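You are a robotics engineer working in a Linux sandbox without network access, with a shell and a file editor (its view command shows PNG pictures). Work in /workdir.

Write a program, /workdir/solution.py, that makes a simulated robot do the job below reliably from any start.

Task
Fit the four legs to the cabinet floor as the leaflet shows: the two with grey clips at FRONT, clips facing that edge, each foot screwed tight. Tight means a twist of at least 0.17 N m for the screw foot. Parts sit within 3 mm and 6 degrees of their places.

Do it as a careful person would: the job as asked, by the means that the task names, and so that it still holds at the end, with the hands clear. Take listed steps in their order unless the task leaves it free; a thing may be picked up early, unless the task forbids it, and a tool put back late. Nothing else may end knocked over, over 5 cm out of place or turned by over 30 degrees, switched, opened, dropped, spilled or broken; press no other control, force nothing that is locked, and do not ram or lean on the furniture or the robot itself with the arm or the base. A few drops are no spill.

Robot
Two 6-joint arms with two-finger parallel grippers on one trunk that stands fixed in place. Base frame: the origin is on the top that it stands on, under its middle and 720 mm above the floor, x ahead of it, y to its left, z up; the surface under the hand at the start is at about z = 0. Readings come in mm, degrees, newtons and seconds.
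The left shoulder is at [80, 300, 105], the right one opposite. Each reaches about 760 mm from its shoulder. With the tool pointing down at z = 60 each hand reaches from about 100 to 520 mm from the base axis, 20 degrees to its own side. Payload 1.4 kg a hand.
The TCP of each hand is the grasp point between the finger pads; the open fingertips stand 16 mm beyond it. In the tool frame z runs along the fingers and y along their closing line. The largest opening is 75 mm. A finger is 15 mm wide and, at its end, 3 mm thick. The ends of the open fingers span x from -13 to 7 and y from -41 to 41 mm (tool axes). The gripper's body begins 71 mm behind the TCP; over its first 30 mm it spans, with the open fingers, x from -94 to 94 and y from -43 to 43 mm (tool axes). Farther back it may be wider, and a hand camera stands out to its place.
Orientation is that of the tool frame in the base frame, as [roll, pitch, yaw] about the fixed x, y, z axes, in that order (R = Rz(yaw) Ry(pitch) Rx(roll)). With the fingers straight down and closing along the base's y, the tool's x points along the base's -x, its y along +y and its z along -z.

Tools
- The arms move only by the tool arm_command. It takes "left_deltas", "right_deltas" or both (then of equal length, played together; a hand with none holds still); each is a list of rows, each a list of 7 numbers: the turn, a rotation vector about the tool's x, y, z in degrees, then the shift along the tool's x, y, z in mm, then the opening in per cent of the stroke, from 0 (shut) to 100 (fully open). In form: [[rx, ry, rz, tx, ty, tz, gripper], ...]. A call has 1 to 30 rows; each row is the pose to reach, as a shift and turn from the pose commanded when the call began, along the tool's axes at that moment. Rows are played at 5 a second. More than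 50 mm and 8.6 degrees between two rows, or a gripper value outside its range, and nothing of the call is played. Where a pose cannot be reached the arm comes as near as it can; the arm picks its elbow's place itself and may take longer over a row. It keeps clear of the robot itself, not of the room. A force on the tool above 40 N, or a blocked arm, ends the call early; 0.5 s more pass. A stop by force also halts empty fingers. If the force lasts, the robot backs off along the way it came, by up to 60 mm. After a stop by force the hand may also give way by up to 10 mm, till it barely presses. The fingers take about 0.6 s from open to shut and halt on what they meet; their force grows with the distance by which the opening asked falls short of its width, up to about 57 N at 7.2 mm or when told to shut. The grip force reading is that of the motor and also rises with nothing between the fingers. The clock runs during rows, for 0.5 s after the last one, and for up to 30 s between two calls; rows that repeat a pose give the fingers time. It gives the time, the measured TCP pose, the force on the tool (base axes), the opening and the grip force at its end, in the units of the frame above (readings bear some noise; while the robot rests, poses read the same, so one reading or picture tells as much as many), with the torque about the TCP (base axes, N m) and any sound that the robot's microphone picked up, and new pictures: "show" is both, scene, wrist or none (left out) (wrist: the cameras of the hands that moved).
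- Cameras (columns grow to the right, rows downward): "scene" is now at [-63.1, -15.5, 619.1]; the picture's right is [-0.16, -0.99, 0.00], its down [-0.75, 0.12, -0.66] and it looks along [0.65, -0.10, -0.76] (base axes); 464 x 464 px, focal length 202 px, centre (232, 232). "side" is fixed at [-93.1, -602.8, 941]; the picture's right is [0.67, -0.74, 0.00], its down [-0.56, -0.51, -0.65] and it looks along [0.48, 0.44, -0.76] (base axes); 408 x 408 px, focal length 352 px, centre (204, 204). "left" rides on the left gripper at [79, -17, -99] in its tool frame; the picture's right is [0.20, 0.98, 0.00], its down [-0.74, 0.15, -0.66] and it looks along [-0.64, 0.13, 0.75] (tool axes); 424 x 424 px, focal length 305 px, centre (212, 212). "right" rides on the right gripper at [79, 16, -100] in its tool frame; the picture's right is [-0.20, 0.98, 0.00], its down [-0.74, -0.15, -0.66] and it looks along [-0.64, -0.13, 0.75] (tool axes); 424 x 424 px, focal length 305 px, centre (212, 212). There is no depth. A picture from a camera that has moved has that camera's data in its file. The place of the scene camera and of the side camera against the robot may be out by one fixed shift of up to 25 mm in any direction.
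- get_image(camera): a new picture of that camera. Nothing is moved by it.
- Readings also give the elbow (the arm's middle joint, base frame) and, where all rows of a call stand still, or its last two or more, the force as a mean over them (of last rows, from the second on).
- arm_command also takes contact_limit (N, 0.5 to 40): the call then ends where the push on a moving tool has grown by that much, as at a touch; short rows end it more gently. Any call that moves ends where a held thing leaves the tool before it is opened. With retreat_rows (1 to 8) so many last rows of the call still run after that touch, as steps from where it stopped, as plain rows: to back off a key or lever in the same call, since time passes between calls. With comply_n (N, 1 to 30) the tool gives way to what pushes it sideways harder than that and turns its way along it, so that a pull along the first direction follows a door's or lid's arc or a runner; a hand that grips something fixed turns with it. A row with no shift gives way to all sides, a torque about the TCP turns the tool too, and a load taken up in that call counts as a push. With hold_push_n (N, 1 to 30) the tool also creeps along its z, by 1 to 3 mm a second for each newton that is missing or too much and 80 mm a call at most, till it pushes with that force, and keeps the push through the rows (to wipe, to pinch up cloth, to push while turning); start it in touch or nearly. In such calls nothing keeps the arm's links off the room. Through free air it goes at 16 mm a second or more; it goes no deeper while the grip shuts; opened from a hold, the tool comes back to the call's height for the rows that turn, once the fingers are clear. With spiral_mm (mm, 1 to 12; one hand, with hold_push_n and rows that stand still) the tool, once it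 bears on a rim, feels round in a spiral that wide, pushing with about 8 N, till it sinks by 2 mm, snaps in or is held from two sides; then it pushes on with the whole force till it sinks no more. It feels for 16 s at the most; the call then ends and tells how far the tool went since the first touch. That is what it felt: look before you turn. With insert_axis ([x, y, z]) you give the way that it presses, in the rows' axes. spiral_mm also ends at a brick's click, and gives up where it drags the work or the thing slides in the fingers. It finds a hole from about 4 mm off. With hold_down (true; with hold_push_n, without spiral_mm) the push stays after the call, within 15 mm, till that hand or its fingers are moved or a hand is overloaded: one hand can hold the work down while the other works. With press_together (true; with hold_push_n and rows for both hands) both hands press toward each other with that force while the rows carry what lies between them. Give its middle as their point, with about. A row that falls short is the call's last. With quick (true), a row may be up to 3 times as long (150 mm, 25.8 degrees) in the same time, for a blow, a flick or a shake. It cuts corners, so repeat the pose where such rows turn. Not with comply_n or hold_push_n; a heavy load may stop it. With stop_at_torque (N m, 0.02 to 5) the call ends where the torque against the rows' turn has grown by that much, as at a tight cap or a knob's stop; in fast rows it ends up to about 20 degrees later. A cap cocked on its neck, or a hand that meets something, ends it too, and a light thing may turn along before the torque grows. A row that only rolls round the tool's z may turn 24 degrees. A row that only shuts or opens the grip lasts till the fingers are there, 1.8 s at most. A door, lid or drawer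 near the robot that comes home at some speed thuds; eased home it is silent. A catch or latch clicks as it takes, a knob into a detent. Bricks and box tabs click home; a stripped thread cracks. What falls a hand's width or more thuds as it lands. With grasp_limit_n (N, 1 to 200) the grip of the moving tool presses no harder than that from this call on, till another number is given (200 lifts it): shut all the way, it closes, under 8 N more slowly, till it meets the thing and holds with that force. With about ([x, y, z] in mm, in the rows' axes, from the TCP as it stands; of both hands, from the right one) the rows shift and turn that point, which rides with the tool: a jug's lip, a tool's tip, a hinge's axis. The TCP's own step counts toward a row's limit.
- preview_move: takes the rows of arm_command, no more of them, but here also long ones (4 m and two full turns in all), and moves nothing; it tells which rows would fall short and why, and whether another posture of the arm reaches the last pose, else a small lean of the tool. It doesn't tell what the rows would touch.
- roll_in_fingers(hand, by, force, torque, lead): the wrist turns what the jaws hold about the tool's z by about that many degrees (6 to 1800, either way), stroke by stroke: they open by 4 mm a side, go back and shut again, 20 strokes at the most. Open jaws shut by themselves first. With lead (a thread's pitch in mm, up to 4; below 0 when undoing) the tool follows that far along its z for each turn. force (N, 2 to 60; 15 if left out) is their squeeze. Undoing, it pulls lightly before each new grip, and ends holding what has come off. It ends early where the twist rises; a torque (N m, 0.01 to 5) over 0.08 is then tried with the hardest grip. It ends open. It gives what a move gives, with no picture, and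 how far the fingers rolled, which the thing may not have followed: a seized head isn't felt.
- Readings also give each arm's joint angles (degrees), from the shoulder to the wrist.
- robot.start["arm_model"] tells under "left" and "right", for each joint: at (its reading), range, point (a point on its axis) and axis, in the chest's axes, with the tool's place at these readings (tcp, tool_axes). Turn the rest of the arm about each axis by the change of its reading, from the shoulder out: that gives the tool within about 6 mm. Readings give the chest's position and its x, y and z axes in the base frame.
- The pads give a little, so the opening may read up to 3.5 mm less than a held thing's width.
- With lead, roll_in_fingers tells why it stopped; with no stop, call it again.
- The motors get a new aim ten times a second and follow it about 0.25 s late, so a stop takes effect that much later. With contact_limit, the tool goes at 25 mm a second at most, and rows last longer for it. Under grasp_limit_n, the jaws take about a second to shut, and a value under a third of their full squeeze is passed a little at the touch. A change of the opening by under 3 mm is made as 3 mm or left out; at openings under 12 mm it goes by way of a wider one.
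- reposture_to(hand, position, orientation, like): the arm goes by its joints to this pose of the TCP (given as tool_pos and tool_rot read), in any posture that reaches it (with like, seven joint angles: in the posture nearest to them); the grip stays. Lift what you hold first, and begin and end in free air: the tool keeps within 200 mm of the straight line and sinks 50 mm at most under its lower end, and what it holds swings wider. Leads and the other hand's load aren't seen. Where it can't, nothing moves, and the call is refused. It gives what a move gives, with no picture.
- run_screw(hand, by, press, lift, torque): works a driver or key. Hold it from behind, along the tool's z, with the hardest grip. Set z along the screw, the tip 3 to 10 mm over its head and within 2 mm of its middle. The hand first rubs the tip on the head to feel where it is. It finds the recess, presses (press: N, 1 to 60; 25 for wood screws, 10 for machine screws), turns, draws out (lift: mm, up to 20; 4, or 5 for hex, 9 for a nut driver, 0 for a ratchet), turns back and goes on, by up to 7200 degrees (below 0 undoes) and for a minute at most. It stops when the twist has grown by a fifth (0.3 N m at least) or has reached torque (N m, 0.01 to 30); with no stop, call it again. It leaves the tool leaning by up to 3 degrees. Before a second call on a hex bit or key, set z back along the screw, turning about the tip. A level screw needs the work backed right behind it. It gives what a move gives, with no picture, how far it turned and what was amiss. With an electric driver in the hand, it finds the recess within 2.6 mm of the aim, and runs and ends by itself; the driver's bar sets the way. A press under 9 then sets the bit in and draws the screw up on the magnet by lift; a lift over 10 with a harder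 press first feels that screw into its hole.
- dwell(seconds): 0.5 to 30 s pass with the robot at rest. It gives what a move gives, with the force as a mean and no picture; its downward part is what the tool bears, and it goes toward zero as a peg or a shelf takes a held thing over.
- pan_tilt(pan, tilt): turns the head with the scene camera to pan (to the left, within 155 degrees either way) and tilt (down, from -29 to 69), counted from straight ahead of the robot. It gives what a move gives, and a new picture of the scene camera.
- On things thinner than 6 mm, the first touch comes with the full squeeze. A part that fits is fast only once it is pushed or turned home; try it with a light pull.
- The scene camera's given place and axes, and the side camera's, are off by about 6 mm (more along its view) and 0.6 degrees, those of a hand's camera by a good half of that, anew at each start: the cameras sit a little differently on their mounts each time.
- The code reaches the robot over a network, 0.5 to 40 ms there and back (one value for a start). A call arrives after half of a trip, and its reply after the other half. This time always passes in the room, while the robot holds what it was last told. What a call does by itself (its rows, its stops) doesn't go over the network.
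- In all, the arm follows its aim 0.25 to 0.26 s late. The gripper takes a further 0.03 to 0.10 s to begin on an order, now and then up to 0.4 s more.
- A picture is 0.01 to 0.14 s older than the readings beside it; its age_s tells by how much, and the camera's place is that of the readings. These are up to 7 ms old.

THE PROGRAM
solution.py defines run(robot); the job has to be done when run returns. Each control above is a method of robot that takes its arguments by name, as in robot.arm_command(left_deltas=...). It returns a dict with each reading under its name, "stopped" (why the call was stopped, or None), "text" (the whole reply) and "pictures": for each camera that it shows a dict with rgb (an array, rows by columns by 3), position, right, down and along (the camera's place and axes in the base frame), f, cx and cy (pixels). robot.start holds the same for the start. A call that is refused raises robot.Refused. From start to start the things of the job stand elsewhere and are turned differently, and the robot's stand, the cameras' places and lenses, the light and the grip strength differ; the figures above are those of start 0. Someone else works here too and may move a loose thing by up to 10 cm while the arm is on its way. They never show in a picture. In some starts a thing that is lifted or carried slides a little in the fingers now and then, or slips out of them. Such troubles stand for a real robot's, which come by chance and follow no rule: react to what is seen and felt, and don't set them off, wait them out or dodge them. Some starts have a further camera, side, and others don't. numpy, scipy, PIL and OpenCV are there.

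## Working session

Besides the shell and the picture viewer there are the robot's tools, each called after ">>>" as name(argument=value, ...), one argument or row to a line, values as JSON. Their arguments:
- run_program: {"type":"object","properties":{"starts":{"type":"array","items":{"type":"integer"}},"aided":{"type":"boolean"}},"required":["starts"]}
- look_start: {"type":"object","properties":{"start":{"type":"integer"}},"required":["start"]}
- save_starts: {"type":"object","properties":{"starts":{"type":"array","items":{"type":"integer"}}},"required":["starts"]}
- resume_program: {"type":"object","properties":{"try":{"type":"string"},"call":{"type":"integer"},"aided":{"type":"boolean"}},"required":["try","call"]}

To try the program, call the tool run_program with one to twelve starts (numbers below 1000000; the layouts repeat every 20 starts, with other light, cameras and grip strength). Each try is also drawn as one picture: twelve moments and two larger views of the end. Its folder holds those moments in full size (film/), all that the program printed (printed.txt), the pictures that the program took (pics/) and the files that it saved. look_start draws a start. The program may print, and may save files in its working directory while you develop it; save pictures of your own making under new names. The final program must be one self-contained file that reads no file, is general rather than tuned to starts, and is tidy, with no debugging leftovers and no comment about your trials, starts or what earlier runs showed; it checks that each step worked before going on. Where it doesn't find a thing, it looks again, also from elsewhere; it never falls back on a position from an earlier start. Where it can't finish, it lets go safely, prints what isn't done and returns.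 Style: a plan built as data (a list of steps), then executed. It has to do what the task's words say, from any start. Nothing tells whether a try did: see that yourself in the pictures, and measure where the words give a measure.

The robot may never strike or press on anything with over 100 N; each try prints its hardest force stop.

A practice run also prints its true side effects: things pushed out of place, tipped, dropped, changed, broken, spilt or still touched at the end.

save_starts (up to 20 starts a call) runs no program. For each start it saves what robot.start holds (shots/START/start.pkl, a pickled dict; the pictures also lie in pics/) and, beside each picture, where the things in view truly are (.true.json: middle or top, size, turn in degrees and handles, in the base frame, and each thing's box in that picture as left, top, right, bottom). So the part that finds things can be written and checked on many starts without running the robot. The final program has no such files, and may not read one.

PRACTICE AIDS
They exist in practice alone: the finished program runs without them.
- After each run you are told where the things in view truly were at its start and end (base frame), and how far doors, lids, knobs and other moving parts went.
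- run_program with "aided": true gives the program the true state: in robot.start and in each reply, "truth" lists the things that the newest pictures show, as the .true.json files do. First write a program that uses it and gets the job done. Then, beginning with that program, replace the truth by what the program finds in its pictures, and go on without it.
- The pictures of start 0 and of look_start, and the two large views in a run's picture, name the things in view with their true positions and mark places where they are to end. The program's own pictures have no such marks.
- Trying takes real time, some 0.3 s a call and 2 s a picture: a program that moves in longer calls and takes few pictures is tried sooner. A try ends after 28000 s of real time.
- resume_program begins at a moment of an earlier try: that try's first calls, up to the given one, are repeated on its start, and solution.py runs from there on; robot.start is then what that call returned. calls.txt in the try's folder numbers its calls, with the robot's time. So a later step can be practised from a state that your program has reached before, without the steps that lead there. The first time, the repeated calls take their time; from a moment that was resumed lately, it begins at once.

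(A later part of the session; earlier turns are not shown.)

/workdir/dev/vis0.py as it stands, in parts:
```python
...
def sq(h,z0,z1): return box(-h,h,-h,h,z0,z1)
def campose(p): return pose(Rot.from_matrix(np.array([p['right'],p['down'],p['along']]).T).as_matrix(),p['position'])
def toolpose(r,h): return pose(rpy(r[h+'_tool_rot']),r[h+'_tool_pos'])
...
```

```bash
mkdir -p /workdir/src; cd /workdir/src; cat > a_geometry.py <<'E'
"""Fits four legs and their screw feet to a cabinet floor, in the order of the leaflet.

Lengths are in mm, angles in degrees, poses are 4 x 4 matrices. The arms' readings are some
degrees out, so each arm first measures its own errors against the panel with its hand camera.
Every part is then found by fitting its outline to a picture.
"""
from collections import namedtuple
from dataclasses import dataclass

import cv2
import numpy as np
from scipy.ndimage import map_coordinates
from scipy.optimize import least_squares

# ---------------------------------------------------------------------------- poses


def rotation(vector):
    return cv2.Rodrigues(np.radians(np.asarray(vector, float)))[0]


def turn_of(matrix):
    return np.degrees(cv2.Rodrigues(np.ascontiguousarray(matrix[:3, :3]))[0].ravel())


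def pose(position=(0, 0, 0), axes=np.eye(3)):
    result = np.eye(4)
    result[:3, :3], result[:3, 3] = axes, position
    return result


def spin(angle):
    return pose(axes=rotation([0, 0, angle]))


def nudge(step):
    """The pose for a rotation vector followed by a shift."""
    return pose(step[3:6], rotation(step[:3]))


def inverse(frame):
    return pose(-frame[:3, :3].T @ frame[:3, 3], frame[:3, :3].T)


def step_between(first, second):
    """The turn and shift, in the axes of the first pose, that lead to the second."""
    change = inverse(first) @ second
    return np.r_[turn_of(change), change[:3, 3]]


def carry(frame, points):
    return np.asarray(points, float) @ frame[:3, :3].T + frame[:3, 3]


def raised(frame, height):
    return pose((0, 0, height)) @ frame


def heading_of(frame):
    return np.degrees(np.arctan2(frame[1, 0], frame[0, 0]))


def tilt_of(frame):
    return np.degrees(np.arccos(np.clip(frame[2, 2], -1, 1)))


def hand_pose(position, heading, lean):
    """Fingers down, the camera looking toward heading, the fingertips leaning that way too."""
    axes = rotation([0, 0, heading]) @ rotation([0, -lean, 0]) @ np.diag([-1.0, 1, -1])
    return pose(position, axes)


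def unit(vectors):
    return vectors / (np.linalg.norm(vectors, axis=-1, keepdims=True) + 1e-9)


# ---------------------------------------------------------------------------- shapes of the kit

BOARD_TOP, PANEL_TOP, SOCKET_TOP = 12.0, 30.0, 51.0
PANEL_HALF = (120.0, 132.0)          # the panel's x runs from its FRONT edge to its back
SOCKETS = [(x, y) for x in (-75.0, 75.0) for y in (-90.0, 90.0)]
LEG_LENGTH, LEG_WIDTH, PEG_LENGTH = 90.0, 32.0, 18.0
FOOT_LENGTH, HEAD_WIDTH, HEAD_BOTTOM, HEAD_MIDDLE = 42.5, 52.0, 30.0, 35.5

BACKGROUND, DARK, GREY, BLOCKED = range(4)
Solid = namedtuple("Solid", "corners tone")                  # convex
Mark = namedtuple("Mark", "corners solid outside_brighter")  # flat polygon on top of a solid
Shape = namedtuple("Shape", "solids marks")


def ring(radius, z, middle=(0, 0), count=40):
    angle = np.arange(count) * 2 * np.pi / count
    return np.c_[middle[0] + radius * np.cos(angle), middle[1] + radius * np.sin(angle),
                 np.full(count, float(z))]


def drum(radius, bottom, top, middle=(0, 0)):
    return np.vstack([ring(radius, bottom, middle), ring(radius, top, middle)])


def box(xs, ys, zs):
    return np.array([(x, y, z) for z in zs for x in xs for y in ys], float)


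def square(half, zs, middle=(0, 0)):
    return box((-half, half), (-half, half), zs) + [*middle, 0]


def panel_shape():
    solids, marks = [], []
    for x, y in SOCKETS:
        for dx, dy in ((26, 0), (-26, 0), (0, 26), (0, -26)):
            marks.append(Mark(ring(3.4, 33.9, (x + dx, y + dy), 16), len(solids), -1))
        solids.append(Solid(drum(32.85, PANEL_TOP, 32.4, (x, y)), DARK))
        marks.append(Mark(square(13.45, [SOCKET_TOP], (x, y)), len(solids), 1))
        solids.append(Solid(square(17.1, (33, SOCKET_TOP), (x, y)), DARK))
    return Shape(solids, marks)


def leg_shape(clip):
    solids = [Solid(drum(15.85, 52, LEG_LENGTH + 0.3), DARK), Solid(drum(15.85, 22, 37), DARK),
              Solid(drum(18.85, 19, 22.5), DARK), Solid(square(13, (0, PEG_LENGTH)), DARK)]
    if clip:
        solids += [Solid(drum(18.6, 37, 52), GREY),
                   Solid(box((-28, -24.2), (-19.7, 19.7), (32, 57.5)), GREY)]
    else:
        solids[:2] = Solid(drum(15.85, 22, LEG_LENGTH + 0.3), DARK),
    return Shape(solids, [Mark(ring(11.25, LEG_LENGTH - 0.5), 0, 1)])


SHAPES = {
    "panel": panel_shape(),
    "clip leg": leg_shape(True),
    "plain leg": leg_shape(False),
    "foot": Shape([Solid(drum(25.6, 29.6, 40.4), DARK), Solid(drum(22, 40.4, FOOT_LENGTH), DARK),
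                   Solid(drum(10, 0, HEAD_BOTTOM), DARK)], []),
}


def panel_border():
    """Points on the edge of the panel's top, and for each the way out of the panel."""
    points, outward = [], []
    for axis in (0, 1):
        for side in (-1, 1):
            for along in np.arange(6 - PANEL_HALF[1 - axis], PANEL_HALF[1 - axis], 6):
                points.append(np.roll([side * PANEL_HALF[axis], along], axis))
                outward.append(np.roll([side, 0], axis))
    return np.c_[points, np.full(len(points), PANEL_TOP)], np.c_[outward, np.zeros(len(points))]


BORDER, BORDER_OUT = panel_border()


@dataclass(eq=False)
class Part:
    """A part's z runs up its axis from its lower end; a clip faces along -x."""
    kind: str
    pose: np.ndarray

    @property
    def place(self):
        return self.pose[:3, 3]


# ---------------------------------------------------------------------------- shape of the gripper

# The corners of a finger that outline it for the hand camera: tool x, depth from the pad, tool z.
FINGER_OUTLINE = np.array([(-51.6, 2.33, -38.0), (-6.13, -0.24, 13.37), (6.85, 0.47, 15.89),
                           (6.85, 2.52, 15.89), (7.06, 7.44, -12.59), (7.22, 19.64, -42.0)])
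FINGER_EDGES = [(0, 1, np.linspace(0.1, 0.93, 14)), (1, 2, np.linspace(0.2, 0.8, 4)),
                (3, 4, np.linspace(0.15, 0.85, 6)), (4, 5, np.linspace(0.1, 0.9, 12))]
FINGER_SECTIONS = [box((-7, 7), (0, 3), [16]), box((-28, 7), (0, 8), [-12]),
                   box((-70, 14), (0, 32), [-70])]
GRIPPER_BODY = box((-50, 22), (-90, 90), (-90, -61))


def finger_solids(width):
    return [(np.vstack(FINGER_SECTIONS[i:i + 2]) + [0, width / 2, 0]) * [1, side, 1]
            for side in (-1, 1) for i in (0, 1)]


def finger_edges(width):
    """Points on the outlines of both fingers, with the way the outline runs at each."""
    points = np.array([FINGER_OUTLINE[a] * (1 - t) + FINGER_OUTLINE[b] * t
                       for a, b, spread in FINGER_EDGES for t in spread]) + [0, width / 2, 0]
    ways = np.array([FINGER_OUTLINE[b] - FINGER_OUTLINE[a]
                     for a, b, spread in FINGER_EDGES for _ in spread])
    return np.vstack([points, points * [1, -1, 1]]), np.vstack([ways, ways * [-1, 1, -1]])


E
cat > b_vision.py <<'E'
# ---------------------------------------------------------------------------- pictures

SHADE, BLUE = 0, 1     # channels: black plastic is darkest in one, white and grey stand out in the other
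Edges = namedtuple("Edges", "points normals signs channels")
Fit = namedtuple("Fit", "pose support count information")


class View:
    """A picture with the pose of its camera and, for a hand camera, of the gripper in it."""

    def __init__(self, picture, camera=None, tool=None, width=None):
        self.rgb = picture["rgb"].astype(np.float32)
        self.focal = picture["f"]
        self.centre = np.array([picture["cx"], picture["cy"]]) - 0.5
        self.size = np.array(self.rgb.shape[1::-1])
        self.camera = camera_pose(picture) if camera is None else camera
        self.tool, self.width = tool, width
        gain = 200 / max(np.percentile(self.rgb[..., 1], 95), 60)
        self.channels = [cv2.GaussianBlur(self.rgb @ np.float32(mix) * gain, (0, 0), 0.6)
                         for mix in ((0.4, 0.7, -0.1), (0, 0.2, 0.8))]

    def local(self, points):
        return carry(inverse(self.camera), points)

    def pixels(self, local):
        return self.centre + self.focal * local[..., :2] / np.maximum(local[..., 2:], 1)

    def project(self, points):
        return self.pixels(self.local(points))

    def inside(self, pixels, margin=5):
        return ((pixels > margin) & (pixels < self.size - 1 - margin)).all(-1)

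    def lookup(self, image, pixels):
        index = np.clip(np.rint(pixels), 0, self.size - 1).astype(int)
        return image[index[..., 1], index[..., 0]]

    def paint(self, image, points, value):
        local = self.local(points)
        if local[:, 2].min() > 15:
            hull = cv2.convexHull(np.rint(self.pixels(local) * 16).astype(np.int32))
            cv2.fillConvexPoly(image, hull, value, shift=4)

    def gripper_mask(self, fingers=True):
        mask = np.zeros(self.rgb.shape[:2], np.uint8)
        if self.tool is not None:
            for solid in [GRIPPER_BODY] + (finger_solids(self.width) if fingers else []):
                self.paint(mask, carry(self.tool, solid), 1)
        return cv2.dilate(mask, np.ones((7, 7), np.uint8)) > 0

    def find_edges(self, pixels, normals, signs, channels, reach):
        """Offset along each normal of the likeliest edge, and a weight for its contrast."""
        steps = np.arange(-reach - 1.5, reach + 1.51, 0.5)
        spots = (pixels[:, None, None] + steps[:, None, None] * normals[:, None, None]
                 + np.array([-1, 0, 1])[:, None] * (normals[:, ::-1] * [1, -1])[:, None, None])
        profile = np.zeros(spots.shape[:2])
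        for index, image in enumerate(self.channels):
            chosen = spots[channels == index]
            profile[channels == index] = map_coordinates(
                image, [chosen[..., 1], chosen[..., 0]], order=1, mode="nearest").mean(-1)
        slope = profile[:, 2:] - profile[:, :-2]
        slope = np.where(signs[:, None] == 0, abs(slope), slope * signs[:, None])
        before, at, after, steps = slope[:, :-2], slope[:, 1:-1], slope[:, 2:], steps[2:-2]
        score = at * (at >= before) * (at >= after) * np.exp(-0.6 * (steps / reach) ** 2)
        best = np.arange(len(pixels)), score.argmax(1)
        bend = np.minimum(before[best] - 2 * at[best] + after[best], -1e-6)
        offset = steps[best[1]] + np.clip(0.25 * (before[best] - after[best]) / bend, -0.5, 0.5)
        return offset, np.clip(at[best] / 12, 0, 1) * (score[best] > 3)


def camera_pose(picture):
    axes = np.array([picture["right"], picture["down"], picture["along"]]).T
    return pose(picture["position"], rotation(turn_of(axes)))


def outline(view, corners, spacing=3.5):
    """Points along the outline of a convex solid, with the outward normals in the picture."""
    local = view.local(corners)
    if local[:, 2].min() < 25:
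        return np.zeros((0, 3)), np.zeros((0, 2))
    pixels = view.pixels(local)
    first = cv2.convexHull(pixels.astype(np.float32), returnPoints=False)[:, 0]
    second = np.roll(first, -1)
    sides = pixels[second] - pixels[first]
    ends = np.r_[0, np.cumsum(np.linalg.norm(sides, axis=1) + 1e-6)]
    spots = np.arange(spacing / 2, ends[-1], spacing)
    side = np.searchsorted(ends, spots) - 1
    share = ((spots - ends[side]) / np.diff(ends)[side])[:, None]
    near, far = (1 - share) / local[first[side], 2:], share / local[second[side], 2:]
    points = (corners[first[side]] * near + corners[second[side]] * far) / (near + far)
    normals = unit(sides[side, ::-1] * [1, -1])
    normals *= np.sign(((pixels[first[side]] - pixels.mean(0)) * normals).sum(1))[:, None]
    return points, normals


def visible_edges(view, part, frame, others, held):
    """The edges of a part at the pose frame that should show as a step in brightness."""
    shape = SHAPES[part.kind]
    own = [(carry(frame, solid.corners), solid.tone) for solid in shape.solids]
    solids = own + [(carry(other.pose, solid.corners), solid.tone)
                    for other in others if other is not part for solid in SHAPES[other.kind].solids]
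    tones = np.array([tone for _, tone in solids] + [BLOCKED, BACKGROUND])
    nothing, gripper = len(tones) - 1, len(tones) - 2
    owner = np.full(view.rgb.shape[:2], nothing, np.uint8)
    order = np.argsort([-np.linalg.norm(corners.mean(0) - view.camera[:3, 3]) for corners, _ in solids])
    for index in order:
        view.paint(owner, solids[index][0], int(index))
    mask = view.gripper_mask()
    if held:
        mask &= (owner >= len(own)) | view.gripper_mask(fingers=False)
    owner[mask] = gripper

    found = []

    def keep(points, normals, good, sign, channel):
        good = good & view.inside(view.project(points))
        found.append((points[good], normals[good], np.broadcast_to(sign, good.shape)[good],
                      np.full(good.sum(), channel)))

    def owners(points, normals, *distances):
        pixels = view.project(points)
        return [view.lookup(owner, pixels + distance * normals) for distance in distances]

    for index, (corners, tone) in enumerate(own):
        points, normals = outline(view, corners)
        inner, outer, beyond = owners(points, normals, -1.5, 2, 4.5)
        good = (inner == index) & (tones[outer] == tones[beyond])
        if tone == DARK:
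            keep(points, normals, good & (tones[outer] == BACKGROUND), 1, SHADE)
            keep(points, normals, good & (tones[outer] == GREY), 1, BLUE)
        else:
            keep(points, normals, good & (tones[outer] == BACKGROUND), 0, BLUE)
            keep(points, normals, good & (tones[outer] == DARK), -1, BLUE)
    for mark in shape.marks:
        corners = carry(frame, mark.corners)
        if unit(view.camera[:3, 3] - corners[0]) @ frame[:3, 2] > 0.3:
            points, normals = outline(view, corners)
            inner, outer = owners(points, normals, -2, 1.5)
            keep(points, normals, (inner == mark.solid) & (outer == mark.solid),
                 mark.outside_brighter, SHADE)
    if part.kind == "panel":
        points, outward = carry(frame, BORDER), BORDER_OUT @ frame[:3, :3].T
        pixels = view.project(points)
        normals = unit(view.project(points + np.cross(outward, frame[:3, 2])) - pixels)[:, ::-1] * [1, -1]
        normals *= np.sign(((view.project(points + outward) - pixels) * normals).sum(1))[:, None]
        clear = np.all([found_owner == nothing for found_owner in owners(points, normals, -5, 0, 5)], 0)
        keep(points, normals, clear & (view.local(points)[:, 2] > 30), -1, BLUE)
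    return Edges(*[np.concatenate(column) for column in zip(*found)])


def rough_steps(view, edges, pivot, spread, count):
    """The small moves about pivot that put the outline best on the steps in the picture."""
    chosen = np.flatnonzero(edges.signs != 0)
    chosen = chosen[::max(1, len(chosen) // 120)]
    points, normals = carry(inverse(pivot), edges.points[chosen]), edges.normals[chosen]
    to_camera, free = inverse(view.camera) @ pivot, ~view.gripper_mask(fingers=False)
    random = np.random.default_rng(0)
    steps = random.normal(size=(2500, 6)) * spread * 1.3
    for gap, scatter in ((6, 0.3), (4, 0.15), (3, 0.07), (2, 0)):
        turns = np.array([rotation(step[:3]) for step in steps])
        pixels = view.pixels(carry(to_camera, points @ turns.transpose(0, 2, 1) + steps[:, None, 3:]))
        blurred = np.dstack([cv2.GaussianBlur(image, (0, 0), gap / 2) for image in view.channels])
        contrast = (view.lookup(blurred, pixels + gap * normals) - view.lookup(blurred, pixels - gap * normals))
        contrast = contrast[:, np.arange(len(chosen)), edges.channels[chosen]] * edges.signs[chosen]
        seen = view.inside(pixels) & view.lookup(free, pixels)
        score = (np.tanh(contrast / 40) * seen).mean(1) - 0.004 * ((steps / spread) ** 2).sum(1)
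        best = steps[np.argsort(-score)[:30]]
        steps = np.vstack([best, np.repeat(best, 30, 0) + random.normal(size=(900, 6)) * spread * scatter])
    return best[:count]


def fit_part(view, part, others, spread, pivot=None, held=False, search=True):
    """Fits a part's pose to a picture. spread: how far it may have turned and shifted about pivot."""
    pivot = part.pose if pivot is None else pivot
    spread, relative = np.asarray(spread, float), inverse(pivot) @ part.pose
    edges = visible_edges(view, part, part.pose, others, held)
    if len(edges.points) < 12:
        return Fit(part.pose, 0.0, 0, None)
    starts = [np.zeros(6), *(rough_steps(view, edges, pivot, spread, 1) if search else [])]
    fits = []
    for step in starts:
        for reach in (7, 5, 3, 2, 2):
            frame = pivot @ nudge(step) @ relative
            edges = visible_edges(view, part, frame, others, held)
            if len(edges.points) < 12:
                break
            pixels = view.project(edges.points)
            offset, weight = view.find_edges(pixels, edges.normals, edges.signs, edges.channels, reach)
            points = carry(inverse(pivot @ nudge(step)), edges.points)
            slopes = np.array([((view.project(carry(pivot @ nudge(step + small), points)) - pixels)
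                                * edges.normals).sum(1) / 0.01 for small in np.eye(6) * 0.01]).T
            change = np.zeros(6)
            for _ in range(5):
                miss = offset - slopes @ change
                trust = weight / (1 + (miss * 4 / reach) ** 2)
                information = slopes.T @ (slopes * trust[:, None])
                change = np.linalg.solve(information + np.diag(spread ** -2),
                                         slopes.T @ (offset * trust) - step / spread ** 2)
            step = step + change
        else:
            support = np.mean((abs(miss) < 1) * np.minimum(2 * weight, 1))
            fits.append(Fit(pivot @ nudge(step) @ relative, support, len(miss), information))
    return max(fits, key=lambda fit: fit.support * fit.count ** 0.25, default=Fit(part.pose, 0.0, 0, None))


def fit_mount(views, mount):
    """The camera's place on the gripper, from the fingers' outlines; also the root of its information."""
    spread, step = np.array([0.2, 0.2, 0.2, 2.2, 2.2, 4.0]), np.zeros(6)
    for reach in (22, 18, 14, 10, 7, 5, 3, 3):
        information, pull = np.diag(spread ** -2), -step / spread ** 2
        for view in views:
            points, ways = finger_edges(view.width)

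            def seen(change, points=points, view=view):
                return view.pixels(carry(inverse(mount @ nudge(change)), points))

            pixels = seen(step)
            normals = unit(seen(step, points + 0.01 * ways) - pixels)[:, ::-1] * [1, -1]
            offset, weight = view.find_edges(pixels, normals, np.ones(len(pixels)),
                                             np.full(len(pixels), SHADE), reach)
            weight *= view.inside(pixels) / (1 + (offset * 4 / reach) ** 2) * 6 / len(views)
            slopes = np.array([((seen(step + small) - pixels) * normals).sum(1) / 0.01
                               for small in np.eye(6) * 0.01]).T
            information = information + slopes.T @ (slopes * weight[:, None])
            pull = pull + slopes.T @ (offset * weight)
        step = step + np.linalg.solve(information, pull)
    return mount @ nudge(step), np.linalg.cholesky(information).T


def find_panel(view):
    """The panel in a picture from afar: a white rectangle with four black sockets. Returns pose, score."""
    cell = 3.0
    xs, ys = np.arange(-100, 850, cell), np.arange(-650, 650, cell)
    grid = np.stack([*np.meshgrid(xs, ys, indexing="ij"), np.full((len(xs), len(ys)), 34.0)], -1)
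    pixels = view.project(grid).astype(np.float32)
    plan = cv2.remap(view.channels[BLUE], pixels[..., 0], pixels[..., 1], cv2.INTER_LINEAR, borderValue=90)
    offsets = np.arange(-62, 63) * cell
    patch = np.stack([*np.meshgrid(offsets, offsets, indexing="ij"), np.zeros((len(offsets),) * 2)], -1)
    best = (-1.0, None)
    for heading in np.arange(-90, 90, 3.0):
        local = abs(carry(spin(-heading), patch)[..., :2])
        template = np.where((local < PANEL_HALF).all(-1), 1.0, 0.4)
        template[np.linalg.norm(local - np.abs(SOCKETS[0]), axis=-1) < 33] = 0
        mask = (local < np.add(PANEL_HALF, 15)).all(-1)
        template = ((template - template[mask].mean()) * mask).astype(np.float32)
        mask = mask.astype(np.float32)
        total, squares = (cv2.matchTemplate(image, mask, cv2.TM_CCORR) for image in (plan, plan ** 2))
        scatter = np.sqrt(np.maximum(squares - total ** 2 / mask.sum(), 100 * mask.sum()))
        score = cv2.matchTemplate(plan, template, cv2.TM_CCORR) / scatter / np.linalg.norm(template)
        _, peak, _, (column, row) = cv2.minMaxLoc(score)
        if peak > best[0]:
            best = peak, pose((xs[row + 62], ys[column + 62], 0)) @ spin(heading)
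    return best[1], best[0]


E
cat > c_arm.py <<'E'
# ---------------------------------------------------------------------------- the arms

JOINTS = [0, 1, 3, 4, 5, 6]      # the readings list a seventh joint that this arm lacks
ERROR_SPREAD = np.array([3.0] * 6 + [0.6, 0.6, 2.0, 20.0, 20.0, 5.0])    # joint zeros, then the base


def read_pose(reading, hand):
    roll, pitch, yaw = reading[hand + "_tool_rot"]
    axes = rotation([0, 0, yaw]) @ rotation([0, pitch, 0]) @ rotation([roll, 0, 0])
    return pose(reading[hand + "_tool_pos"], axes)


class Linkage:
    """An arm's kinematics, with the errors that lie between its readings and the true poses."""

    def __init__(self, start, hand):
        model = start["arm_model"][hand]
        chest = pose(start["chest position"], np.array(start["chest axes"]).T)
        self.hand = hand
        self.rest = np.array(model["at"])[JOINTS]
        self.low, self.high = np.array(model["range"])[JOINTS].T
        self.points = carry(chest, np.array(model["point"])[JOINTS])
        self.axes = unit(np.array(model["axis"])[JOINTS] @ chest[:3, :3].T)
        self.tool = chest @ pose(model["tcp"], rotation(turn_of(np.array(model["tool_axes"]).T)))
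        self.errors = np.zeros(12)
        self.mount = inverse(read_pose(start, hand)) @ camera_pose(start["pictures"][hand])
        self.mount_prior = None
        self.sightings = []

    def angles(self, reading):
        return np.array(reading[self.hand + "_joint angles"])[JOINTS]

    def forward(self, angles, errors=np.zeros(12)):
        """The tool's pose, and the axis and a point of each joint."""
        frame = pose(self.points[0]) @ nudge(errors[6:]) @ pose(-self.points[0])
        axes, points = [], []
        for axis, point, angle in zip(self.axes, self.points, angles + errors[:6] - self.rest):
            axes.append(frame[:3, :3] @ axis)
            points.append(frame[:3, :3] @ point + frame[:3, 3])
            turn = rotation(axis * angle)
            frame = frame @ pose(point - turn @ point, turn)
        return frame @ self.tool, np.array(axes), np.array(points)

    def true_pose(self, reading, errors=None):
        angles = self.angles(reading)
        bent = self.forward(angles, self.errors if errors is None else errors)[0]
        return bent @ inverse(self.forward(angles)[0]) @ read_pose(reading, self.hand)

    def solve(self, target, seed=None):
        """Joint readings for a true pose, and how far they stay from the limits (below 0: out of reach)."""
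        angles = np.array(self.rest if seed is None else seed, float)
        for _ in range(40):
            frame, axes, points = self.forward(angles, self.errors)
            miss = np.r_[turn_of(target[:3, :3] @ frame[:3, :3].T) * 3, target[:3, 3] - frame[:3, 3]]
            if np.linalg.norm(miss) < 0.02:
                return angles, min((angles - self.low).min(), (self.high - angles).min())
            slopes = np.c_[axes * 3, np.radians(np.cross(axes, frame[:3, 3] - points))].T
            change = np.linalg.solve(slopes.T @ slopes + 0.02 * np.eye(6), slopes.T @ miss)
            angles = np.clip(angles + change * min(1, 25 / abs(change).max()), self.low - 40, self.high + 40)
        return angles, -99.0

    def calibrate(self):
        """Fits the errors and the camera's mount to the sightings: (reading, true camera pose)."""
        mount, root = self.mount_prior

        def misses(values):
            seen = [step_between(self.true_pose(reading, values[:12]) @ mount @ nudge(values[12:]), camera)
                    / [0.12, 0.12, 0.12, 0.6, 0.6, 0.6] for reading, camera in self.sightings]
            return np.concatenate(seen + [values[:12] / ERROR_SPREAD, root @ values[12:]])

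        result = least_squares(misses, np.r_[self.errors, np.zeros(6)], loss="soft_l1", f_scale=2)
        self.errors, self.mount = result.x[:12], mount @ nudge(result.x[12:])
        return np.sqrt(np.mean(result.fun[:6 * len(self.sightings)].reshape(-1, 6) ** 2, axis=1))


E
cd ../dev; cat > lib.py <<'E'
import glob,pickle,sys,time
sys.path.insert(0,'/workdir/dev')
exec(''.join(open(f).read() for f in sorted(glob.glob('/workdir/src/[a-y]_*.py'))))
np.set_printoptions(suppress=True,linewidth=200,precision=2)
def draw(view,items,others=(),k=1.5,crop=None,gamma=.7):
    im=(255*(view.rgb[:,:,::-1]/255.)**gamma).astype(np.uint8); x0,y0,x1,y1=crop or (0,0,*view.size)
    im=cv2.resize(im[y0:y1,x0:x1],None,fx=k,fy=k,interpolation=cv2.INTER_CUBIC)
    for part,frame,held in items:
        e=visible_edges(view,part,frame,others,held)
        if not len(e.points): continue
        p=view.project(e.points); off,w=view.find_edges(p,e.normals,e.signs,e.channels,2)
        for a,o,ww in zip(p,off,w): cv2.circle(im,tuple(((a+.5-[x0,y0])*k*16-8).astype(int)),14,(0,255,0) if ww>.3 and abs(o)<1 else (0,0,255),-1,cv2.LINE_AA,4)
    return im
def sheet(ims,cols,out='/workdir/pics/m.png'):
    ims=list(ims)
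    while len(ims)%cols: ims.append(ims[0]*0)
    cv2.imwrite(out,np.vstack([np.hstack(ims[i:i+cols]) for i in range(0,len(ims),cols)]))
E
cat > t_panel.py <<'E'
from lib import *
for s in range(20):
    st=pickle.load(open(f'../shots/{s}/start.pkl','rb')); t=time.time()
    P,sc=find_panel(View(st['pictures']['scene'])); print(s,P[:2,3]-[325,-125 if s==1 else -75],heading_of(P).round(),round(sc,2),round(time.time()-t,1),end=' | ')
print()
for s in(0,1,3,10):
    rec=pickle.load(open(f'../runs/003_start{s}/rec.pkl','rb'))
    P,_=find_panel(View(rec[0]['pictures']['scene'])); panel=Part('panel',P)
    for h in('right','left'):
        L=Linkage(rec[0],h); R=[r for r in rec[1:-1] if h in r['pictures']]
        L.mount_prior=fit_mount([View(r['pictures'][h],width=r[h+'_width']) for r in R[:2]],L.mount); L.mount=L.mount_prior[0]; o=[]; t=time.time()
        for r in R:
            T=L.true_pose(r); v=View(r['pictures'][h],T@L.mount,T,r[h+'_width'])
            f=fit_part(v,panel,[],[3,3,3,16,16,6],pose(v.camera[:3,3])); o.append(round(f.support,2))
            L.sightings.append((r,panel.pose@inverse(f.pose)@v.camera))
        t=time.time()-t; S=L.sightings; L.sightings=S[:5]; L.calibrate()
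        print(s,h,*o,'t',round(t/16,2),'pred',np.array([step_between(L.true_pose(r),c@inverse(L.mount)) for r,c in S[5:]]).std(0))
E
python3 t_panel.py
```

```text
0 [-2. 28.] 0.0 0.85 0.6 | 1 [-8. 18.] 0.0 0.9 0.4 | 2 [ -2. -17.] 0.0 0.89 0.4 | 3 [ -8. -14.] 0.0 0.85 0.4 | 4 [-20.   4.] 0.0 0.9 0.5 | 5 [-23.  -2.] 0.0 0.89 0.4 | 6 [ 7. 19.] 0.0 0.9 0.4 | 7 [-11. -14.] 0.0 0.9 0.3 | 8 [ 7. 16.] 0.0 0.9 0.3 | 9 [-5. 13.] 0.0 0.9 0.3 | 10 [19.  4.] 0.0 0.86 0.3 | 11 [ -5. -17.] 0.0 0.91 0.4 | 12 [10. -2.] 0.0 0.9 0.3 | 13 [-23.  13.] 0.0 0.89 0.3 | 14 [-23.   1.] 0.0 0.88 0.3 | 15 [ 1. 16.] 0.0 0.89 0.3 | 16 [13. 13.] 0.0 0.87 0.6 | 17 [19. 10.] 0.0 0.89 0.6 | 18 [ -2. -17.] 0.0 0.87 0.3 | 19 [-5. -5.] 0.0 0.91 0.6 | 
0 right 0.97 0.96 0.97 0.97 0.96 0.97 0.94 0.96 0.96 0.96 0.95 0.97 0.98 0.97 0.96 0.94 t 0.28 pred [0.19 0.26 0.15 0.8  0.44 0.41]
0 left 0.86 0.93 0.96 0.91 0.92 0.94 0.91 0.87 0.94 0.91 0.94 0.93 0.91 0.89 0.92 0.96 t 0.27 pred [0.17 0.27 0.12 0.6  0.78 0.52]
1 right 0.98 0.87 0.96 0.96 0.96 0.97 0.92 0.96 0.97 0.97 0.98 0.98 0.98 0.96 0.99 0.98 t 0.28 pred [0.08 0.18 0.13 0.74 0.41 0.91]
1 left 0.96 0.95 0.95 0.98 0.9 0.93 0.98 0.96 0.95 0.97 0.96 0.94 0.97 0.95 0.97 0.97 t 0.28 pred [0.14 0.06 0.11 0.61 0.69 0.29]
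3 right 1.0 1.0 0.98 0.96 0.97 0.98 0.96 0.99 0.95 0.98 0.99 0.96 1.0 0.98 1.0 0.9 t 0.26 pred [0.14 0.13 0.14 0.7  0.5  0.37]
3 left 0.94 0.95 0.99 0.96 0.96 0.95 0.96 0.92 0.97 0.97 0.95 0.95 0.95 0.95 0.94 0.96 t 0.26 pred [0.07 0.12 0.11 0.55 0.52 0.23]
10 right 0.82 0.95 0.99 0.99 0.99 0.99 0.95 0.63 0.96 0.97 0.97 0.99 0.98 0.97 0.99 0.98 t 0.27 pred [0.12 0.08 0.11 0.75 0.48 0.41]
10 left 0.98 0.98 0.97 0.96 0.98 0.96 0.87 0.98 0.98 0.97 0.97 0.99 0.97 0.96 0.96 0.99 t 0.28 pred [0.13 0.15 0.1  0.72 0.57 0.56]
```

```bash
cd /workdir; cat > dev/hand0.py <<'E'
import pickle,time
np.set_printoptions(suppress=True,linewidth=200,precision=2)
LOG=open('log.txt','w')
def log(*a): print(*a,file=LOG,flush=True)
class Rec:
    def __init__(s,robot): s.robot=robot; s.start=robot.start; s.Refused=robot.Refused; s.calls=[('start',{},robot.start)]
    def __getattr__(s,n):
        def f(**kw):
            r=getattr(s.robot,n)(**kw); s.calls.append((n,kw,r)); return r
        return f
    def save(s): pickle.dump(s.calls,open('rec.pkl','wb'))
def extra(r): return ' | '.join(l for l in r['text'].split('\n') if not l.startswith(('left_','right_','chest','head','clock')) and 'joints allow' not in l)
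class Hand:
    def __init__(s,robot,name,link=None):
        s.robot,s.name,s.link,s.reading,s.opening=robot,name,link or Linkage(robot.start,name),robot.start,100
        s.aim=read_pose(s.reading,name)
    @property
    def pose(s): return s.link.true_pose(s.reading)
    @property
    def width(s): return s.reading[s.name+'_width']
    def note(s,tag,target=None):
        r=s.reading;n=s.name; P=s.pose
        log(len(s.robot.calls)-1,tag,'t',r['clock'],'at',P[:3,3],'' if target is None else f'err {turn_of(P[:3,:3]@target[:3,:3].T)} {P[:3,3]-target[:3,3]}','F',r[n+'_ft_force'],r[n+'_moment'],'w',r[n+'_width'],r[n+'_gripper_force'],r['stopped'] or '',extra(r))
    def rows(s,rows,show='none',**kw):
        s.reading=s.robot.arm_command(**{s.name+'_deltas':[[*map(float,r),float(s.opening)] for r in rows]},show=show,**kw); s.aim=s.aim@nudge(np.array(rows[-1]))
    def move(s,*targets,pace=40,wait=0,free=True,tag='move',**kw):
        if free: s.aim=read_pose(s.reading,s.name)
        q=s.link.angles(s.reading); last=s.aim; rows=[]
        for T in targets:
            q,room=s.link.solve(T,q)
            if room<0: log('out of reach',room,q)
            G=s.link.forward(q)[0]; d=step_between(last,G); n=int(max(1,np.ceil(np.linalg.norm(d[:3])/8),np.ceil(np.linalg.norm(d[3:])/pace)))
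            rows+=[step_between(s.aim,last@nudge(d*k/n)) for k in range(1,n+1)]; last=G
        s.rows(rows+rows[-1:]*wait,**kw); s.note(tag,targets[-1])
    def grip(s,opening,**kw):
        s.opening=opening; s.rows([np.zeros(6)]*1,**kw); s.note('grip')
    def view(s):
        if s.name not in s.reading.get('pictures',{}): s.reading={**s.reading,**s.robot.get_image(camera=s.name)}
        T=s.pose; return View(s.reading['pictures'][s.name],T@s.link.mount,T,s.width)
    def viewpoint(s,target,heading,lean,distance):
        T=hand_pose((0,0,0),heading,lean); spot=carry(T@s.link.mount,unit(np.array([0,-.25,1]))*distance)
        return pose(target-spot)@T
def calibrate(h,panel):
    to=panel.place[:2]-h.link.points[0,:2]; radial=np.degrees(np.arctan2(to[1],to[0])); shots=[]
    for dh,lean,dist,back in((0,15,300,20),(45,10,270,50),(10,0,250,70),(-45,15,300,50),(-10,25,320,0)):
        for extra_lean in range(0,30,5):
            T=h.viewpoint(np.r_[panel.place[:2]-unit(to)*back,30],radial+dh,lean+extra_lean,dist); T[2,3]=max(T[2,3],150)
            if h.link.solve(T)[1]>2: break
        else: continue
        h.move(T,show='wrist',wait=1,tag='cal'); shots.append(h.reading)
    h.link.mount_prior=fit_mount([View(r['pictures'][h.name],width=r[h.name+'_width']) for r in shots],h.link.mount); h.link.mount=h.link.mount_prior[0]
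    for r in shots:
        T=h.link.true_pose(r); v=View(r['pictures'][h.name],T@h.link.mount,T,r[h.name+'_width'])
        f=fit_part(v,panel,[],[3,3,3,16,16,6],pose(v.camera[:3,3])); log('cal',round(f.support,2),f.count)
        if f.support>.7: h.link.sightings.append((r,panel.pose@inverse(f.pose)@v.camera))
    log('cal',h.link.calibrate(),h.link.errors)
def truth_parts(r):
    out=[]
    for t in r['truth']:
        k={'cabinet floor panel':'panel','plain leg':'plain leg','plinth clip leg':'clip leg','screw foot':'foot'}.get(t['name'])
        if k: out.append(Part(k,pose((t['centre'][0]+5*(k=='clip leg'),t['centre'][1],0 if k=='panel' else 12))))
    return sorted(out,key=lambda p:(p.kind!='panel',p.kind,p.place[1]))
def tr(r,name): return [(t['centre'],t['yaw'],t['tilt'],t['foot_top_z'],{k:v for k,v in t.items() if k not in('name','centre','yaw','tilt','foot_top_z','size','box')}) for t in r.get('truth',[]) if name in t['name']]
E
cat > dev/ex3.py <<'E'
def run(robot):
    robot=Rec(robot)
    try: go(robot)
    finally: robot.save()
def go(robot):
    parts=truth_parts(robot.start); panel=parts[0]; h=Hand(robot,'right'); calibrate(h,panel)
    pickle.dump(h.link.__dict__,open('link.pkl','wb'))
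    for kind,sock in(('clip leg',(-75,-90)),('plain leg',(75,-90))):
        leg=[p for p in parts if p.kind==kind][0]
        G=hand_pose((0,0,66),20,17)
        h.move(raised(leg.pose@G,75),show='wrist',wait=1)
        f=fit_part(h.view(),leg,parts,[.3,.3,3,4,4,1]); log('leg',f.support,f.count,step_between(leg.pose,f.pose)); leg.pose=f.pose
        T=pose(leg.place)@G
        h.move(raised(T,45),T,pace=25,wait=1)
        for i in range(3): h.move(T,wait=1,tag='fine')
        h.grip(0,show='wrist'); log(tr(h.reading,kind))
        hold=inverse(h.pose)@leg.pose
        h.move(raised(h.pose,30),raised(h.pose,75),pace=20,show='wrist',free=False); log(tr(h.reading,kind))
        seat=panel.pose@pose((*sock,33))
        for T in (pose((0,70,50))@seat,raised(seat,26)):
            h.move(T@inverse(hold),show='wrist',wait=1); log(tr(h.reading,kind))
            v=h.view(); leg.pose=v.tool@hold
            f=fit_part(v,leg,parts,[3,3,3,2,2,2],leg.pose@pose((0,0,66)),held=True); log('held',f.support,f.count,step_between(leg.pose,f.pose),'world',f.pose[:3,3],turn_of(f.pose)); leg.pose=f.pose; hold=inverse(v.tool)@f.pose
            f=fit_part(v,panel,parts,[.2,.2,.4,1.5,1.5,1],seat); log('panel',f.support,f.count,step_between(seat,f.pose@inverse(panel.pose)@seat))
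        seat=f.pose@pose((*sock,33))
        for i in range(2): h.move(raised(seat,21)@inverse(hold),wait=1,tag='fine')
        for z in (18,15,12,8,4,0,-3,-6,-9,-12):
            h.move(raised(seat,z)@inverse(hold),wait=2,free=False,tag=f'down {z}',show='wrist' if z in(12,0,-12) else 'none')
            log(tr(h.reading,kind)) if z in(12,0,-12) else 0
            if h.reading['stopped']: break
        h.move(h.pose,free=False,tag='relax')
        h.move(raised(h.pose,3),free=False,tag='pull',wait=2)
        h.move(h.pose,free=False,tag='relax')
        h.grip(100); leg.pose=seat
        h.move(raised(h.pose,50),show='wrist'); log(tr(h.reading,kind))
E
cat src/[a-c]_*.py dev/hand0.py dev/ex3.py > solution.py
```

```text
(no output)
```

>>> run_program(
  starts=[0],
  aided=true,
)

```text
start 0: the program ran to its end; ended at 73 s after 57 calls; force stops 0; side effects: none; picture: runs/004_start0/film.png
truly, at the start (base frame, mm): plinth clip leg middle [345.0, 108.0, 57.0], turned -90.0 degrees; plinth clip leg middle [265.0, -257.0, 57.0], turned -90.0 degrees; plain leg middle [425.0, 108.0, 57.0], turned -90.0 degrees; plain leg middle [385.0, -257.0, 57.0], turned -90.0 degrees; screw foot middle [420.0, 186.0, 33.0], turned -90.0 degrees; screw foot middle [400.0, -330.0, 33.0], turned -90.0 degrees; screw foot middle [389.0, 255.0, 33.0], turned -90.0 degrees; screw foot middle [260.0, -330.0, 33.0], turned -90.0 degrees; leg leaflet middle [589.0, -454.0, 133.0], turned -87.0 degrees; cabinet floor panel middle [325.0, -75.0, 32.0], turned -90.0 degrees; leg kit board middle [325.0, -40.0, 13.0], turned -90.0 degrees; vice jaw middle [414.0, 640.0, 93.0], slid to -2.0 (shut -2.0, open 55.0); worktop end piece middle [720.0, 450.0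, 194.0], turned 0.0 degrees; vice handle middle [293.0, 640.0, 57.0], turned to 0.0 degrees (shut 0.0, open 4900.0); orange t-shirt middle [77.0, -597.0, 44.0], its own corners (two of the hem, then the upper outer ends) [[-17.0, -605.0, 3.0], [87.0, -579.0, 2.0], [-4.0, -726.0, 12.0], [8.0, -538.0, 1.0]], the middle of its top edge [187.0, -629.0, 5.0], 12% lying open
truly, at the end (base frame, mm): plinth clip leg middle [346.0, 108.0, 57.0], turned -90.0 degrees; plinth clip leg middle [246.0, -165.0, 78.0], turned -90.0 degrees; plain leg middle [425.0, 108.0, 57.0], turned -90.0 degrees; plain leg middle [400.0, -165.0, 78.0], turned -90.0 degrees; screw foot middle [420.0, 186.0, 33.0], turned -90.0 degrees; screw foot middle [400.0, -330.0, 33.0], turned -90.0 degrees; screw foot middle [389.0, 255.0, 33.0], turned -90.0 degrees; screw foot middle [260.0, -330.0, 33.0], turned -90.0 degrees; cabinet floor panel middle [325.0, -75.0, 32.0], turned -90.0 degrees; leg kit board middle [325.0, -40.0, 13.0], turned -90.0 degrees; vice jaw middle [414.0, 640.0, 93.0], slid to -2.0 (shut -2.0, open 55.0); leg leaflet middle [589.0, -454.0, 133.0], turned -87.0 degrees; worktop end piece middle [720.0, 450.0, 194.0], turned 0.0 degrees; vice handle middle [293.0, 640.0, 57.0], turned to 0.0 degrees (shut 0.0, open 4900.0)
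truly, parts that move: vice jaw slides from -2 (shut) to 55 (open) mm: -2 at the start, -2 to -2 on the way, -2 at the end; vice handle turns from 0 (shut) to 4900 (open) degrees: 0 at the start, 0 to 0 on the way, 0 at the end
```

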